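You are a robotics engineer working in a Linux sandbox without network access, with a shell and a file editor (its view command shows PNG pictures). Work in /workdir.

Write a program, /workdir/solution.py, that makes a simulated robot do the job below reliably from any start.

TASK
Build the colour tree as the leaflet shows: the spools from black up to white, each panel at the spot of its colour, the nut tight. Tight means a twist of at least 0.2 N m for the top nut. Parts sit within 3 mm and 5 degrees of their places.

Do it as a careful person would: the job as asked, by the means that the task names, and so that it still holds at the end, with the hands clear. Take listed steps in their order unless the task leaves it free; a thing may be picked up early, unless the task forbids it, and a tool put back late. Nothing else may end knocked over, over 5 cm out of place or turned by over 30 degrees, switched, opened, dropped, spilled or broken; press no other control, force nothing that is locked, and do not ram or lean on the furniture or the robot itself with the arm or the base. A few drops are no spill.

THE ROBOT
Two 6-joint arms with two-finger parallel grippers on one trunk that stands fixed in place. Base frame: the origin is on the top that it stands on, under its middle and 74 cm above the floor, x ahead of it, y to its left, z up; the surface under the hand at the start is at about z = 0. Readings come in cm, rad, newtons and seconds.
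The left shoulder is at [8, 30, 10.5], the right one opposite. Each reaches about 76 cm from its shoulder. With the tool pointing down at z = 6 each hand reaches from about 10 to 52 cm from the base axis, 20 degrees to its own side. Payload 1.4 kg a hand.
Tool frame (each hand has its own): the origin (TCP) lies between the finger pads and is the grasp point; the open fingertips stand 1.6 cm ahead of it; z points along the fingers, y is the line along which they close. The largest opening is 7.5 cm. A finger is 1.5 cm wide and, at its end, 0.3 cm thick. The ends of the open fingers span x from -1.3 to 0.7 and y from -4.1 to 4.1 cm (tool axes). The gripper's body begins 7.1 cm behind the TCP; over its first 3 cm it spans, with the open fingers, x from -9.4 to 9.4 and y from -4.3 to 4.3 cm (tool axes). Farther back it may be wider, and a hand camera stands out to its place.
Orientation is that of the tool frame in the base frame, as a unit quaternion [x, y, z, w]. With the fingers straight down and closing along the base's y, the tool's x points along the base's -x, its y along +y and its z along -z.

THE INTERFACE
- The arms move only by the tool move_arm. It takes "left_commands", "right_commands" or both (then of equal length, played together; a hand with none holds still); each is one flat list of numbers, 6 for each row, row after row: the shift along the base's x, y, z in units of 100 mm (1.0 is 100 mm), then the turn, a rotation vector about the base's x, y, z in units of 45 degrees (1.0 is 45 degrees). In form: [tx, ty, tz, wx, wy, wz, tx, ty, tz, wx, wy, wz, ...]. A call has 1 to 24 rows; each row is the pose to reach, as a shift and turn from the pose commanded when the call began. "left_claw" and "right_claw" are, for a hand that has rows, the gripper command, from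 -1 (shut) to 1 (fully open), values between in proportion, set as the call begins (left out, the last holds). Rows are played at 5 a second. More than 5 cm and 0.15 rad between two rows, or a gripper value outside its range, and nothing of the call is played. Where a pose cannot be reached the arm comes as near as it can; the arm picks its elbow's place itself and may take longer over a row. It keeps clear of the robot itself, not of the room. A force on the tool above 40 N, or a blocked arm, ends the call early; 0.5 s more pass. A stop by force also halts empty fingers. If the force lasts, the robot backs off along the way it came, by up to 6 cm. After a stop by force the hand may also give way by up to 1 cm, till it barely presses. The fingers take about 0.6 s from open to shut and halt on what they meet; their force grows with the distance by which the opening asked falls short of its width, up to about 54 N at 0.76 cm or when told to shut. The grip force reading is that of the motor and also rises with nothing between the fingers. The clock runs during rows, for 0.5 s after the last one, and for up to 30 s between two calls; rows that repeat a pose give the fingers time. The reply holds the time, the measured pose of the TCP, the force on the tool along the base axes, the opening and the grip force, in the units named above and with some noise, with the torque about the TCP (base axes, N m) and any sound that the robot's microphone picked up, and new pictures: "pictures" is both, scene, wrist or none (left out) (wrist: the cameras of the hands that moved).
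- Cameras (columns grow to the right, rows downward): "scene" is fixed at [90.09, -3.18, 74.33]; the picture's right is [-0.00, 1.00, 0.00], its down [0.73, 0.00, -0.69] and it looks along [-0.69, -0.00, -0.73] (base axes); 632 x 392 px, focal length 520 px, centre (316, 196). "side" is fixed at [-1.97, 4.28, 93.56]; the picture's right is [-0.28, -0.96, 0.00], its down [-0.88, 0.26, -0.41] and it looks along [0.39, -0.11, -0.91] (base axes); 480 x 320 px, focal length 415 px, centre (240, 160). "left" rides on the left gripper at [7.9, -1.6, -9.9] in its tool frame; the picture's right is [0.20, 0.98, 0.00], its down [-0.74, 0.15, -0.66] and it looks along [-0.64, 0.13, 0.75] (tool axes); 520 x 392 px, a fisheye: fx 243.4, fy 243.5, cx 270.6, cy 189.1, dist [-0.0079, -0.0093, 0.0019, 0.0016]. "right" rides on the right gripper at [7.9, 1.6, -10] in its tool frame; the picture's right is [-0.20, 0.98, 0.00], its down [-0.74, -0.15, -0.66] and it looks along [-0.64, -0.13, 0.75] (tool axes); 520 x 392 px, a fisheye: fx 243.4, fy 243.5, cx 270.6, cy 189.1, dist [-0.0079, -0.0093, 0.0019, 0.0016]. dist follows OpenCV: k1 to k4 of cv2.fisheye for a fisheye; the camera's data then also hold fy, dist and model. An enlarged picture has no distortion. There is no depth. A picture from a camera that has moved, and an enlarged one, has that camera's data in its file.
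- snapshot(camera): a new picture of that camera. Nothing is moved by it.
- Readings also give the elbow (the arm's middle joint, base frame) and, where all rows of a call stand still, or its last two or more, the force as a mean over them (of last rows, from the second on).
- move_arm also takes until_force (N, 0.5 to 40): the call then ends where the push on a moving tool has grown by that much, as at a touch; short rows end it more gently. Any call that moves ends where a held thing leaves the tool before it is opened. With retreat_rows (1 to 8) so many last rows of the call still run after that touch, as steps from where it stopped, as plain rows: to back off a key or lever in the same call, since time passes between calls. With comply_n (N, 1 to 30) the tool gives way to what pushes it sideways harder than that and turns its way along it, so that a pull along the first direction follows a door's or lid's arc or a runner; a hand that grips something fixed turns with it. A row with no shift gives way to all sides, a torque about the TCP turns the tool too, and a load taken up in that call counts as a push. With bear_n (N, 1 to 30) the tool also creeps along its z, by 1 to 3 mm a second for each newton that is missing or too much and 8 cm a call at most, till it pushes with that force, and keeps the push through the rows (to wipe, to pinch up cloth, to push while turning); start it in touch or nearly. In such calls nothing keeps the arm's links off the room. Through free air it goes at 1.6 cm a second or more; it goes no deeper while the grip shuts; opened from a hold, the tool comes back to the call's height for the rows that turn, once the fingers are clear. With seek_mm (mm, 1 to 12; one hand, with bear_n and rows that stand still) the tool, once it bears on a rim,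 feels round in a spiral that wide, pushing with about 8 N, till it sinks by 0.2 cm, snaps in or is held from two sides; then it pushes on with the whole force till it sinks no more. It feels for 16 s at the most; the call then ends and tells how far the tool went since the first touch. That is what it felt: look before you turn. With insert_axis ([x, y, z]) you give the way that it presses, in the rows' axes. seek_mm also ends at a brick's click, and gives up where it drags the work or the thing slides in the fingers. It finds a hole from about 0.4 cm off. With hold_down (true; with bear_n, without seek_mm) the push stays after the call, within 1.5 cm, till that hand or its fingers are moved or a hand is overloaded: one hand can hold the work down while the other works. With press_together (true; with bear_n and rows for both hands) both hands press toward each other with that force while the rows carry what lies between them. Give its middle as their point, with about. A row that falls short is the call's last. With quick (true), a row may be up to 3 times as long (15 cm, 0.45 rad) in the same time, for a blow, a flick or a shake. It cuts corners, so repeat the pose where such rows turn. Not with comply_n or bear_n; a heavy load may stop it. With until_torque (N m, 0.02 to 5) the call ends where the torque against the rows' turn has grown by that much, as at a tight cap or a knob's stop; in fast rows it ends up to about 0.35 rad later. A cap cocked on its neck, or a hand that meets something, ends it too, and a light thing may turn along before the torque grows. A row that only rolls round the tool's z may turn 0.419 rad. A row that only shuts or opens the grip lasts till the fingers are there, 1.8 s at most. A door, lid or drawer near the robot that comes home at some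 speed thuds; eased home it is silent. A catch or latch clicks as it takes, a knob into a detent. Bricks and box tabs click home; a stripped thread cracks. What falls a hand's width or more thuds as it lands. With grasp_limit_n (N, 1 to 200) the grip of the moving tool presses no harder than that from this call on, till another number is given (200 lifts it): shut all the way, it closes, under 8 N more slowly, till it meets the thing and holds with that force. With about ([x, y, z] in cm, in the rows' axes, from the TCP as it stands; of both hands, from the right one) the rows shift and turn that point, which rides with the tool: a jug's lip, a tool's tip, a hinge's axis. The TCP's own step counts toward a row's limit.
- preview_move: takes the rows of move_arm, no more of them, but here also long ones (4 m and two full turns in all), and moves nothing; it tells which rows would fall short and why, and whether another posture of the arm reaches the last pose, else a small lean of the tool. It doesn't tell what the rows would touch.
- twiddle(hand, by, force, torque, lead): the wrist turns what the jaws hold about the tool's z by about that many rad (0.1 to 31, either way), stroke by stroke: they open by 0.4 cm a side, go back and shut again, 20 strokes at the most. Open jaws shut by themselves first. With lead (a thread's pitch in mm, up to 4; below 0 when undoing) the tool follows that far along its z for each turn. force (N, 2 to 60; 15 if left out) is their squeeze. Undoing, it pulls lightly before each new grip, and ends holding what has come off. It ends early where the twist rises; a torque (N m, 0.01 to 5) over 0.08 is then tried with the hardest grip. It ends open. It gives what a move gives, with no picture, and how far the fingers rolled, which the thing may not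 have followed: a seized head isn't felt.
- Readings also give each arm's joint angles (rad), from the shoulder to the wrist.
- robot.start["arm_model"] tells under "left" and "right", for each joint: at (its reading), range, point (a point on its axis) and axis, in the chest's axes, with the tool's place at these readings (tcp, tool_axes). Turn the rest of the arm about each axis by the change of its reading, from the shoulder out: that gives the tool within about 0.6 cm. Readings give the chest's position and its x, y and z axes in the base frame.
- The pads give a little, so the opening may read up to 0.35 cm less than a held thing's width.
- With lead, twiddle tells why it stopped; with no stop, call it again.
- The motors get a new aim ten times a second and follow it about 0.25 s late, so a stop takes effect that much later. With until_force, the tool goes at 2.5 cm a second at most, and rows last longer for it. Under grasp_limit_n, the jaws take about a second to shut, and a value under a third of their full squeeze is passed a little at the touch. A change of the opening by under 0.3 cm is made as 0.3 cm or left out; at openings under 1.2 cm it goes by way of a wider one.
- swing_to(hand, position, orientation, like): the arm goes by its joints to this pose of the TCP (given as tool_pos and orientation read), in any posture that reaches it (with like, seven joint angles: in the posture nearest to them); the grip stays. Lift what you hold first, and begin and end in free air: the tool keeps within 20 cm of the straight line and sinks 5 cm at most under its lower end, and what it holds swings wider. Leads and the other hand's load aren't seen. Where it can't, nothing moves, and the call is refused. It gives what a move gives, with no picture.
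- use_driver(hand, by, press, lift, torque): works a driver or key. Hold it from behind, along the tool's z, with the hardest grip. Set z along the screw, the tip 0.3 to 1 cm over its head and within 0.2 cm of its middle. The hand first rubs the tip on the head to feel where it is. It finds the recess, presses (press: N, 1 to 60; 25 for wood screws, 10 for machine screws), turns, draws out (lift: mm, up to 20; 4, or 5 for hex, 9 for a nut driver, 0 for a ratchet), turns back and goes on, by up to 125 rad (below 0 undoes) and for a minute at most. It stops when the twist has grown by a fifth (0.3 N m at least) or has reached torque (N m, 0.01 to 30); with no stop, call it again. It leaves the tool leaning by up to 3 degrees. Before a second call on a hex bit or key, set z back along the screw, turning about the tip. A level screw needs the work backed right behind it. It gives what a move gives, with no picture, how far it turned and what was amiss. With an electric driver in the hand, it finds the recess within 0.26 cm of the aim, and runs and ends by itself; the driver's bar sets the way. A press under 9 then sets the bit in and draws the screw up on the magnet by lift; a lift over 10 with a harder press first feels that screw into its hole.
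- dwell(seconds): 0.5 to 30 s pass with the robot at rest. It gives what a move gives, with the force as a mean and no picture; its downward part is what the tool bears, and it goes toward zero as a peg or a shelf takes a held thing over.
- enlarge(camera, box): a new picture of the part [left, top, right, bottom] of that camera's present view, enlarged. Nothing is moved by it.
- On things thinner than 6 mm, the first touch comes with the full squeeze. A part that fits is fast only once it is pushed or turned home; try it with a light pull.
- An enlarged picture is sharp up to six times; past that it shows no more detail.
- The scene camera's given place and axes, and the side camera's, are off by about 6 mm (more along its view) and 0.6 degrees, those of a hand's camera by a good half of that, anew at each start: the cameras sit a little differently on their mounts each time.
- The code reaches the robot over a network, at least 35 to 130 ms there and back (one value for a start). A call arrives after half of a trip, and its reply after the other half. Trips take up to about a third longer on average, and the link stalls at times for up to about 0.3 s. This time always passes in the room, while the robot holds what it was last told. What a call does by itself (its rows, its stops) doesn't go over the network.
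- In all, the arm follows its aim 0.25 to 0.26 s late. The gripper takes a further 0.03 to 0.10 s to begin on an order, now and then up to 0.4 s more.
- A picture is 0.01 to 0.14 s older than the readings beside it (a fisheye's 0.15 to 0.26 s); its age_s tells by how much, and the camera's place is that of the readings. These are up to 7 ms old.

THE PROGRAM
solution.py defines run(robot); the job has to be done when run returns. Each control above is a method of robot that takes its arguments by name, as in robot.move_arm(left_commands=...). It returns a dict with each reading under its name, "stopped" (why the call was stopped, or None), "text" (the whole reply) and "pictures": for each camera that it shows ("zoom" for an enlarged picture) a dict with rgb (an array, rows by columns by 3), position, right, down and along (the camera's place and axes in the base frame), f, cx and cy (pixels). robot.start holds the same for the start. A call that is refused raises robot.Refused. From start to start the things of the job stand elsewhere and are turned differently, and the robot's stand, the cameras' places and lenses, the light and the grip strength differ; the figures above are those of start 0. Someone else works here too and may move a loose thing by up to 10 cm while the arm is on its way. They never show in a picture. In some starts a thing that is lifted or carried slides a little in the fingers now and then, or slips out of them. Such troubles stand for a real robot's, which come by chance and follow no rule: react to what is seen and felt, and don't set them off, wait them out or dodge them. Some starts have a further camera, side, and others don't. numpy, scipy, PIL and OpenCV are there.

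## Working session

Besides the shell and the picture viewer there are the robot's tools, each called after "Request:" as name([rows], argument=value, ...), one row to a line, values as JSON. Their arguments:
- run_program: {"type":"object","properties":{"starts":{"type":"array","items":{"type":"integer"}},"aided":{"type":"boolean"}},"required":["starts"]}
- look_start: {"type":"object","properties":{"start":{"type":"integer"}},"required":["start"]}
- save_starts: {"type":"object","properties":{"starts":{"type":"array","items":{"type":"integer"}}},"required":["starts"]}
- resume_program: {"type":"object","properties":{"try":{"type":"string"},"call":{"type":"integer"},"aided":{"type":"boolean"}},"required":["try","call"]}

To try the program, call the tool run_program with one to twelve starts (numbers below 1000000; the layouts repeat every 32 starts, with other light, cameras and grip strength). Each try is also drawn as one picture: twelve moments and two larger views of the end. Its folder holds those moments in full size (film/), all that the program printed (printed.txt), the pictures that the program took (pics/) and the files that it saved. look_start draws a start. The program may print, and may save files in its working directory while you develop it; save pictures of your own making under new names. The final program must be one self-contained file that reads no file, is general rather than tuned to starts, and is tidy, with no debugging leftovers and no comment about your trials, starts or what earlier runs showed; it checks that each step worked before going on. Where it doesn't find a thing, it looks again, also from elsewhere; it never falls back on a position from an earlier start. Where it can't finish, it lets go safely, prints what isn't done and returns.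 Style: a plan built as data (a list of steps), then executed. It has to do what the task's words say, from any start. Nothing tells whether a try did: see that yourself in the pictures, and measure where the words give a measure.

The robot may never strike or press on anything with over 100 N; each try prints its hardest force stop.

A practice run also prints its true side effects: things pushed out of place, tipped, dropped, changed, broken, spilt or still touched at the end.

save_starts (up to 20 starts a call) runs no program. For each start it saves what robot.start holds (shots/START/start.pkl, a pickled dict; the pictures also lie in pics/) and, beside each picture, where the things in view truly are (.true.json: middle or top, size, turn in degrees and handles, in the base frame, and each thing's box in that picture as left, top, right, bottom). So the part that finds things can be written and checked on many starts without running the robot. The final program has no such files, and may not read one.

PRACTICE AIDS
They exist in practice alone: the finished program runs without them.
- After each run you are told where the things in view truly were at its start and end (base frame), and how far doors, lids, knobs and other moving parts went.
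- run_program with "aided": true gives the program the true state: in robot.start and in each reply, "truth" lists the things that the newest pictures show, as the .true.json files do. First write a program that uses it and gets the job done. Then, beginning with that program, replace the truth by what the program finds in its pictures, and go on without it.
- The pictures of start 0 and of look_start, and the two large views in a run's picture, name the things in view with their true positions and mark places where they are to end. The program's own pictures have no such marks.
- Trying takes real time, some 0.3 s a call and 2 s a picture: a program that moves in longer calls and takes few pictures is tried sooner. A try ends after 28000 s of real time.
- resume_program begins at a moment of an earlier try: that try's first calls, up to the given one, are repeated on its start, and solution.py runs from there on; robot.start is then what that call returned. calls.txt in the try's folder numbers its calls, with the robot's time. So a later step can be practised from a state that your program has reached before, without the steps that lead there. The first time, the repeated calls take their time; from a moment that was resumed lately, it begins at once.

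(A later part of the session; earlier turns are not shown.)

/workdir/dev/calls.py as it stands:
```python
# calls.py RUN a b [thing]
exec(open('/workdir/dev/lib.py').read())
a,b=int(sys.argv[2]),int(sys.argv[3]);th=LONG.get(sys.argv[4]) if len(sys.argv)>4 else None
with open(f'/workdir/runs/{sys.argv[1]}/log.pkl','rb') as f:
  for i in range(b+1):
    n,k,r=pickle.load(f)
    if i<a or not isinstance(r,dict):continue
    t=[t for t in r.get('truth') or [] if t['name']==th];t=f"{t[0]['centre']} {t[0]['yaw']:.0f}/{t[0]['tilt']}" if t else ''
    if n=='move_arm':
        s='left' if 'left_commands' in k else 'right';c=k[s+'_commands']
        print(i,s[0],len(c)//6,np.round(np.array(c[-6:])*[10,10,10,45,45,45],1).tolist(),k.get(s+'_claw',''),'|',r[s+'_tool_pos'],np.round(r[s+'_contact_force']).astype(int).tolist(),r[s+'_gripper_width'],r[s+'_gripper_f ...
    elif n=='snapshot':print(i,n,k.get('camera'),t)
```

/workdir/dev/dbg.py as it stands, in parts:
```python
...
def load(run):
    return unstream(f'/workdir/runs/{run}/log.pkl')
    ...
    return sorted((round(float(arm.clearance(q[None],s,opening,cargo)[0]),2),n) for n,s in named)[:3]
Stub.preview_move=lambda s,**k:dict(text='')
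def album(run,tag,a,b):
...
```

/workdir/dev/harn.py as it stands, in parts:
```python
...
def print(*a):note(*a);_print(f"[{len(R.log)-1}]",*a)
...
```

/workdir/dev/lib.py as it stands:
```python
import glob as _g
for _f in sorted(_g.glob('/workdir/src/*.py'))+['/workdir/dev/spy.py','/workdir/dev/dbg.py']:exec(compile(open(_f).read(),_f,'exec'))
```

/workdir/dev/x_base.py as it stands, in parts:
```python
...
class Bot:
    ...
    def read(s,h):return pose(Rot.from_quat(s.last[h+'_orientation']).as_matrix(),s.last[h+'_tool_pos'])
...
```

```bash
cd /workdir; export OMP_NUM_THREADS=1; python3 dev/calls.py 035_start70 1173 1197 disc | cut -c1-200; echo; python3 dev/calls.py 035_start70 1278 1299 disc | cut -c1-200; python3 - <<'EOF'
exec(open('dev/lib.py').read())
log=load('035_start70')
for i in list(range(1173,1186))+list(range(1277,1292)):
    if log[i][0]=='preview_move':print(i,list(log[i][1])[0],log[i][2]['text'][:420].replace('\n',' | '))
EOF
```

```text
1174 r 15 [3.0, -35.8, 17.4, -16.1, -40.6, -23.3]  | [24.98, -40.11, 37.88] [-1, 0, -1] 1.82 0.0 [5.5, 12.8, 0.4] 105/0 
1181 l 2 [0.0, 0.0, 0.0, 0.0, 0.0, 0.0] 1.0 | [27.67, 8.98, 14.2] [2, 2, 1] 7.49 0.0 [5.5, 12.8, 0.4] 105/0 
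1182 l 24 [-23.3, 6.7, -7.7, 13.5, -85.3, -100.1]  | [4.02, 14.91, 7.25] [0, -1, 0] 7.49 0.0 [5.5, 12.8, 0.4] 105/0 
1183 l 9 [1.5, -0.4, 0.5, -8.4, -28.1, -34.0]  | [4.07, 14.91, 7.25] [1, -1, 0] 7.49 0.0 [5.5, 12.8, 0.4] 105/0 
1184 snapshot left [5.5, 12.8, 0.4] 105/0
1186 l 14 [-2.2, -3.9, 3.6, -23.9, -29.1, -33.6]  | [1.83, 11.16, 10.84] [-1, -1, 2] 7.49 0.0 [5.5, 12.8, 0.4] 105/0 
1187 l 10 [4.7, 1.7, -3.6, 4.8, -21.8, -1.0]  | [6.53, 12.51, 7.26] [2, 0, 1] 7.49 0.1 [5.5, 12.8, 0.4] 105/0 
1188 l 6 [-0.9, 0.1, -0.7, 3.3, 26.5, 22.2]  | [6.01, 12.9, 6.53] [0, 0, 0] 7.49 0.0 [5.5, 12.8, 0.4] 105/0 
1189 l 2 [0.0, 0.0, 0.0, 0.0, 0.0, 0.0] 1.0 | [6.01, 12.88, 6.53] [0, 0, 0] 7.49 0.0 [5.5, 12.8, 0.4] 105/0 
1190 r 2 [0.0, 0.0, 0.0, 0.0, 0.0, 0.0] -0.11466666666666658 | [25.09, -40.03, 37.94] [0, -1, -3] 3.3 0.1 [5.5, 12.8, 0.4] 105/0 
1191 l 24 [17.4, 24.3, 27.3, -15.7, 0.9, 74.6]  | [21.72, 16.49, 19.59] [0, -1, -1] 7.49 0.0 [5.5, 12.8, 0.4] 105/0 
1192 l 3 [-1.4, 2.0, 1.6, 4.0, -1.0, 3.4]  | [21.54, 16.62, 19.73] [2, 0, 1] 7.49 0.0 [5.5, 12.8, 0.4] 105/0 
1193 snapshot side [5.5, 12.8, 0.4] 105/0
1195 l 24 [0.0, 0.0, 0.0, 0.0, 0.0, 0.0]  | [19.91, 1.79, 7.66] [0, 0, -1] 7.49 0.1 [5.5, 12.8, 0.4] 105/0 stopped in row 9 (left hand): the force on the tool passed its limit a
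1196 l 2 [0.0, 0.0, 0.0, 0.0, 0.0, 0.0] 1.0 | [19.57, 1.99, 7.47] [0, 0, -2] 7.49 0.0 [5.5, 12.8, 0.4] 105/0 
1197 l 10 [2.5, 4.7, 4.6, -0.0, 0.1, 0.7]  | [22.29, 6.62, 12.1] [-2, 0, 0] 7.49 0.1 [5.5, 12.8, 0.4] 105/0 

1289 r 2 [0.0, 0.0, 0.0, 0.0, 0.0, 0.0] 1.0 | [25.0, -40.13, 37.57] [1, 1, -2] 7.49 0.0 [5.5, 12.8, 0.4] 105/0 
1290 r 24 [-4.5, 47.4, -15.7, -42.9, 3.2, 153.3]  | [20.78, 7.25, 22.09] [-1, -2, -2] 7.49 0.0 [5.5, 12.8, 0.4] 105/0 
1291 r 11 [-14.5, 6.3, -13.9, -10.3, 7.0, 33.6]  | [6.1, 13.7, 8.23] [-1, -4, -1] 7.49 0.2 [5.5, 12.8, 0.4] 105/0 
1292 snapshot right [5.5, 12.8, 0.4] 105/0
1294 r 4 [0.3, 0.2, -2.8, -0.1, -0.0, -0.0]  | [6.35, 13.66, 5.49] [-1, 1, 1] 7.49 0.0 [5.5, 12.8, 0.4] 105/0 
1295 r 2 [0.0, 0.2, -0.1, 0.8, 0.5, 0.6]  | [6.52, 13.89, 5.24] [0, 2, 2] 7.49 0.1 [5.5, 12.8, 0.4] 105/0 
1296 r 4 [-2.0, 0.4, -2.2, -0.1, 0.2, 0.1]  | [6.16, 14.12, 4.85] [0, 0, 1] 7.49 0.1 [5.5, 12.8, 0.4] 105/0 
1297 r 2 [0.9, -0.2, 0.9, -0.2, -0.7, -0.5]  | [6.83, 13.94, 5.46] [-1, 0, 0] 7.49 0.0 [5.5, 12.8, 0.4] 105/0 
1298 l 2 [0.0, 0.0, 0.0, 0.0, 0.0, 0.0] 1.0 | [22.88, 39.84, 34.94] [0, 0, 0] 7.49 0.1 [5.5, 12.8, 0.4] 105/0 
1299 r 2 [0.0, 0.0, 0.0, 0.0, 0.0, 0.0] 1.0 | [6.84, 13.99, 5.6] [-1, -1, 0] 7.49 0.1 [5.5, 12.8, 0.4] 105/0 
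1175 left_commands left hand would fall short: row 7, 8, 9, 10, 11, 12 (row 7: the arm would meet the robot's body; short by 0.6 cm and 0.105 rad; another posture of the arm reaches the last pose)
1176 left_commands left hand would fall short: row 8, 9, 10, 11, 12 (row 8: the arm would meet the robot's body; short by 2.0 cm and 0.436 rad; no clear posture reaches the last pose from here; it does with the tool turned by [0.157, 0.122, -0.157] rad about the base axes)
1177 left_commands left hand would fall short: row 8, 9, 10, 11, 12 (row 8: the arm would meet the robot's body; short by 1.3 cm and 0.297 rad; another posture of the arm reaches the last pose)
1178 left_commands left hand would fall short: row 8, 9, 10, 11, 12 (row 8: the arm would meet the robot's body; short by 1.2 cm and 4.241 rad; another posture of the arm reaches the last pose)
1179 left_commands left hand would fall short: row 7, 8, 9, 10, 11, 12 (row 7: the arm would meet the robot's body; short by 0.7 cm and 0.122 rad; no clear posture reaches the last pose from here; it does with the tool turned by [0.14, 0.122, -0.175] rad about the base axes)
1180 left_commands every row is in reach
1278 left_commands left hand would fall short: row 11, 12 (row 11: the arm would meet the robot's body; short by 3.8 cm and 5.428 rad; no clear posture reaches the last pose from here; it does with the tool turned by [0.349, 0.192, -0.332] rad about the base axes)
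1279 left_commands left hand would fall short: row 12 (row 12: the arm would meet the robot's body; short by 5.1 cm and 0.0 rad; no clear posture reaches the last pose from here; it does with the tool turned by [0.436, -0.105, -0.262] rad about the base axes)
1280 left_commands left hand would fall short: row 12 (row 12: the arm would meet the robot's body; short by 4.8 cm and 0.0 rad; no clear posture reaches the last pose from here; it does with the tool turned by [0.349, 0.279, -0.279] rad about the base axes)
1281 left_commands left hand would fall short: row 12 (row 12: the arm would meet the robot's body; short by 5.3 cm and 0.0 rad; no clear posture reaches the last pose from here)
1282 left_commands left hand would fall short: row 11, 12 (row 11: the arm would meet the robot's body; short by 3.8 cm and 5.411 rad; no clear posture reaches the last pose from here; it does with the tool turned by [0.384, 0.192, -0.297] rad about the base axes)
1283 left_commands left hand would fall short: row 12 (row 12: the arm would meet the robot's body; short by 3.5 cm and 0.0 rad; no clear posture reaches the last pose from here; it does with the tool turned by [0.471, 0.0, -0.209] rad about the base axes)
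1284 left_commands left hand would fall short: row 12 (row 12: the arm would meet the robot's body; short by 5.2 cm and 0.0 rad; no clear posture reaches the last pose from here; it does with the tool turned by [-0.052, 0.489, -0.175] rad about the base axes)
1285 left_commands left hand would fall short: row 10, 12 (row 10: the arm would meet the robot's body; short by 3.7 cm and 5.166 rad; no clear posture reaches the last pose from here; it does with the tool turned by [0.209, 0.052, -0.14] rad about the base axes)
1286 left_commands left hand would fall short: row 11, 12 (row 11: the arm would meet the robot's body; short by 3.7 cm and 5.428 rad; no clear posture reaches the last pose from here; it does with the tool turned by [0.332, 0.175, -0.367] rad about the base axes)
1287 left_commands left hand would fall short: row 12 (row 12: the arm would meet the robot's body; short by 5.5 cm and 0.0 rad; no clear posture reaches the last pose from here; it does with the tool turned by [0.436, 0.209, 0.209] rad about the base axes)
1288 right_commands right hand would fall short: row 11 (row 11: the arm would meet the robot's body; short by 6.6 cm and 4.451 rad; another posture of the arm reaches the last pose)
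```

```bash
cd /workdir; export OMP_NUM_THREADS=1; sed -n '838,842p' runs/035_start36/calls.txt | cut -c1-300; python3 - <<'EOF'
exec(open('dev/lib.py').read())
log=load('035_start36');print(log[839][2]);print(log[1060][2]['text'])
EOF
grep -rl "fell short\|falls short\|fall short" runs/0[0-2]*/printed.txt | head; grep -rh "fell short\|falls short" runs/0[0-2]*/printed.txt | cut -c1-400 | head -5
```

```text
838 797.1 s move_arm
839 798.0 s move_arm
840 798.1 s enlarge
841 798.3 s snapshot
842 798.4 s enlarge
{'stopped': None, 'time': 798.0, 'left_tool_pos': [30.56, 2.92, 39.26], 'left_orientation': [0.51, 0.545, -0.487, 0.454], 'left_contact_force': [-0.6, 0.0, -1.7], 'left_torque': [0.01, -0.07, 0.05], 'left_gripper_width': 0.42, 'left_gripper_force': 54.1, 'left_joint angles': [0.419, -0.173, 0.0, 1.531, 0.49, 0.429, -0.185], 'left_elbow': [3.69, 30.98, 36.51], 'right_tool_pos': [24.54, -9.38, 29.06], 'right_orientation': [-0.412, 0.475, 0.584, 0.514], 'right_contact_force': [-0.3, -0.8, -0.8], 'right_torque': [0.01, -0.02, -0.01], 'right_gripper_width': 3.02, 'right_gripper_force': 0.1, 'right_joint angles': [0.18, -0.41, 0.0, 2.648, -1.524, 0.281, 0.969], 'right_elbow': [-2.4, -31.5, 34.69], 'right hand out of reach, approached as far as the arm can': 'row 2 (row 2: joint 4 at its end (1 is at the shoulder); short by 1.1 cm and 0.017 rad)', "right joints allow a turn about the tool's z of": [0.175, -2.618], 'chest position': [0.01, 0.01, 10.51], 'chest axes': [[1.0, 0.0, 0.0], [0.0, 1.0, 0.0], [0.0, 0.0, 1.0]], 'truth': [{'name': 'colour tree foot', 'centre': [37.7, 8.6, 8.2], 'size': [16.0, 16.0, 16.3], 'yaw': -178.0, 'tilt': 0, 'foot_top_z': [0.0, 16.3]}, {'name': 'black spool', 'centre': [37.7, 8.6, 3.8], 'size': [3.8, 3.6, 2.4], 'yaw': -48.0, 'tilt': 0, 'foot_top_z':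 [2.6, 5.0]}, {'name': 'dark grey spool', 'centre': [37.7, 8.6, 6.2], 'size': [3.6, 3.4, 2.4], 'yaw': 55.0, 'tilt': 0, 'foot_top_z': [5.0, 7.4]}, {'name': 'middle grey spool', 'centre': [37.7, 8.6, 8.6], 'size': [3.3, 3.1, 2.4], 'yaw': -156.0, 'tilt': 0, 'foot_top_z': [7.4, 9.8]}, {'name': 'light grey spool', 'centre': [37.7, 8.6, 11.0], 'size': [3.0, 2.9, 2.4], 'yaw': 139.0, 'tilt': 0, 'foot_top_z': [9.8, 12.2]}, {'name': 'white spool', 'centre': [37.7, 8.6, 13.4], 'size': [2.8, 2.7, 2.4], 'yaw': 13.0, 'tilt': 0, 'foot_top_z': [12.2, 14.6]}, {'name': 'red colour panel', 'centre': [31.8, 8.3, 7.8], 'size': [7.5, 0.5, 13.5], 'yaw': -178.0, 'tilt': 0, 'foot_top_z': [1.0, 14.5]}, {'name': 'orange colour panel', 'centre': [34.9, 3.4, 7.8], 'size': [7.5, 0.5, 13.5], 'yaw': -118.0, 'tilt': 0, 'foot_top_z': [1.0, 14.5]}, {'name': 'yellow colour panel', 'centre': [40.8, 3.6, 7.8], 'size': [7.5, 0.5, 13.5], 'yaw': -57.0, 'tilt': 0, 'foot_top_z': [1.0, 14.5]}, {'name': 'green colour panel', 'centre': [40.8, -8.8, 7.4], 'size': [7.5, 0.5, 13.5], 'yaw': -16.0, 'tilt': 2, 'foot_top_z': [0.6, 14.1]}, {'name': 'blue colour panel', 'centre': [42.7, 26.4, 7.4], 'size': [7.5, 0.5, 13.5], 'yaw': -6.0, 'tilt': 2, 'foot_top_z': [0.6, 14.1]}, {'name': 'purple colour panel', 'centre': [30.3, -0.8, 37.7], 'size': [7.5, 0.5, 13.5], 'yaw': -88.0, 'tilt': 32, 'foot_top_z': [29.9, 45.4]}, {'name': 'top disc', 'centre': [27.0, 33.5, 0.4], 'size': [5.6, 5.6, 0.8], 'yaw': 82.0, 'tilt': 0, 'foot_top_z': [0.0, 0.8]}, {'name': 'top nut', 'centre': [25.2, -23.5, 0.9], 'size': [2.8, 2.8, 1.7], 'yaw': 153.0, 'tilt': 0, 'foot_top_z': [0.0, 1.7]}, {'name': 'slotted stand', 'centre': [37.9, -14.7, 1.1], 'size': [9.5, 17.0, 2.2], 'yaw': -16.0, 'tilt': 0, 'foot_top_z': [0.0, 2.2]}], 'pictures': {}}
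time: 1146.2
left_tool_pos: [23.99, 39.61, 35.88]
left_orientation: [-0.215, 0.846, 0.111, 0.476]
left_contact_force: [0.3, -0.8, -0.3]
left_torque: [-0.03, 0.03, 0.01]
left_gripper_width: 0.42
left_gripper_force: 54.4
left_joint angles: [-0.517, -0.609, 0.0, 1.503, 1.227, 1.538, 0.0]
left_elbow: [-5.42, 23.5, 32.2]
right_tool_pos: [31.3, 26.71, 30.93]
right_orientation: [-0.481, -0.373, -0.057, 0.791]
right_contact_force: [2.7, 2.4, -0.4]
right_torque: [0.01, -0.03, 0.04]
right_gripper_width: 4.51
right_gripper_force: 0.1
right_joint angles: [0.935, 0.892, 0.0, 1.234, -1.222, 0.433, -1.681]
right_elbow: [19.41, -11.79, 27.09]
right joints allow a turn about the tool's z of: [2.793, -0.349]
the right forearm leant on something, up to 25 N
chest position: [0.01, 0.01, 10.51]
chest axes: [[1.0, 0.0, 0.0001], [0.0, 1.0, 0.0], [-0.0001, 0.0, 1.0]]
stops so far: 1
stopped in row 4 (right hand): the arm was blocked (forearm on something outside); the commanded pose is now the measured one
runs/021_start32/printed.txt
```

```bash
cd /workdir; export OMP_NUM_THREADS=1; cat > dev/m34.py <<'EOF'
# m34.py RUNS : unusual keys in move replies, and the drift of aim against reading
exec(open('/workdir/dev/lib.py').read())
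import re
for run in sys.argv[1:]:
    with open(f'/workdir/runs/{run}/log.pkl','rb') as f:
        i=-1
        while 1:
            try:n,k,r=pickle.load(f);i+=1
            except Exception:break
            if n!='move_arm' or not isinstance(r,dict):continue
            odd={a:b for a,b in r.items() if not re.match(r'(left|right)_|chest|time|stopped|truth|pictures|text|(left|right) joints allow|stops so far',a)}
            odd={a:b for a,b in odd.items() if 'mean' not in a}
            if odd:print(run[:3],run[9:],i,len((k.get('left_commands') or k.get('right_commands')))//6,str(odd)[:210])
EOF
python3 dev/m34.py $(ls runs | grep "^03[45]") > /tmp/o1; wc -l /tmp/o1; grep -v "sound" /tmp/o1 | sed 's/hand out of reach, approached as far as the arm can/OOR/' | cut -c1-200 | head -70
```

```text
29 /tmp/o1
034 35 328 7 {'left OOR': "row 6 (row 6: the arm would meet the robot's body; short by 0.7 cm and 0.0 rad)"}
034 36 1440 24 {'left OOR': 'row 20 (row 20: joint 4 at its end (1 is at the shoulder); short by 1.3 cm and 0.105 rad)'}
035 36 839 6 {'right OOR': 'row 2 (row 2: joint 4 at its end (1 is at the shoulder); short by 1.1 cm and 0.017 rad)'}
035 36 850 12 {'right OOR': 'row 2 (row 2: joint 4 at its end (1 is at the shoulder); short by 1.7 cm and 0.052 rad)'}
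035 36 868 20 {'right OOR': 'row 1 (row 1: joint 4 at its end (1 is at the shoulder); short by 4.3 cm and 0.105 rad)'}
035 36 871 18 {'right OOR': 'row 3 (row 3: joint 4 at its end (1 is at the shoulder); short by 2.4 cm and 0.017 rad)'}
035 36 873 24 {'right OOR': "row 7 (row 7: the arm can't take that pose from this posture; short by 4.1 cm and 0.122 rad)"}
035 36 874 24 {'right OOR': 'row 14 (row 14: joint 4 at its end (1 is at the shoulder); short by 2.1 cm and 0.122 rad)'}
035 36 877 24 {'right OOR': 'row 9 (row 9: the arm is stretched; short by 2.5 cm and 0.087 rad)'}
035 36 878 24 {'right OOR': 'row 1 (row 1: the arm is stretched; short by 0.9 cm and 0.052 rad)'}
035 36 879 9 {'right OOR': 'row 1 (row 1: the arm is stretched; short by 2.2 cm and 0.07 rad)'}
035 36 881 24 {'right OOR': 'row 1 (row 1: the arm is stretched; short by 2.2 cm and 0.07 rad)'}
035 36 997 16 {'right OOR': 'row 1 (row 1: joint 6 at its end (1 is at the shoulder); short by 0.8 cm and 0.017 rad)'}
035 36 1000 24 {'right OOR': 'row 1 (row 1: joint 6 at its end (1 is at the shoulder); short by 3.3 cm and 0.087 rad)'}
035 36 1001 4 {'right OOR': 'row 1 (row 1: joint 6 at its end (1 is at the shoulder); short by 2.4 cm and 0.07 rad)'}
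035 36 1037 24 {'right OOR': "row 5 (row 5: the arm would meet the robot's body; short by 0.9 cm and 0.035 rad)", 'the right wrist leant on something, up to 12 N': ''}
035 36 1038 14 {'right OOR': "row 1 (row 1: the arm would meet the robot's body; short by 2.5 cm and 0.052 rad)"}
035 36 1041 24 {'right OOR': "row 1 (row 1: the arm would meet the robot's body; short by 4.0 cm and 0.105 rad)"}
035 36 1060 24 {'the right forearm leant on something, up to 25 N': ''}
035 36 1061 2 {'the right forearm leant on something, up to 7 N': ''}
035 36 1062 10 {'the right forearm leant on something, up to 7 N': ''}
035 41 2155 24 {'heard': 'thud'}
035 66 1391 13 {'heard': 'thud'}
035 70 1182 24 {'left OOR': "row 23 (row 23: the arm would meet the robot's body; short by 0.6 cm and 0.122 rad)"}
035 70 1183 9 {'left OOR': "row 1 (row 1: the arm would meet the robot's body; short by 0.3 cm and 0.105 rad)"}
035 70 1191 24 {'left OOR': 'row 16 (row 16: joint 4 at its end (1 is at the shoulder); short by 2.0 cm and 0.035 rad)'}
035 70 1192 3 {'left OOR': 'row 1 (row 1: joint 4 at its end (1 is at the shoulder); short by 2.8 cm and 0.087 rad)'}
035 70 1195 24 {'left OOR': 'row 8 (row 8: joint 6 at its end (1 is at the shoulder); short by 1.0 cm and 0.052 rad)'}
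035 70 1296 4 {'right OOR': "row 2 (row 2: the arm would meet the robot's body; short by 1.2 cm and 0.0 rad)"}
```

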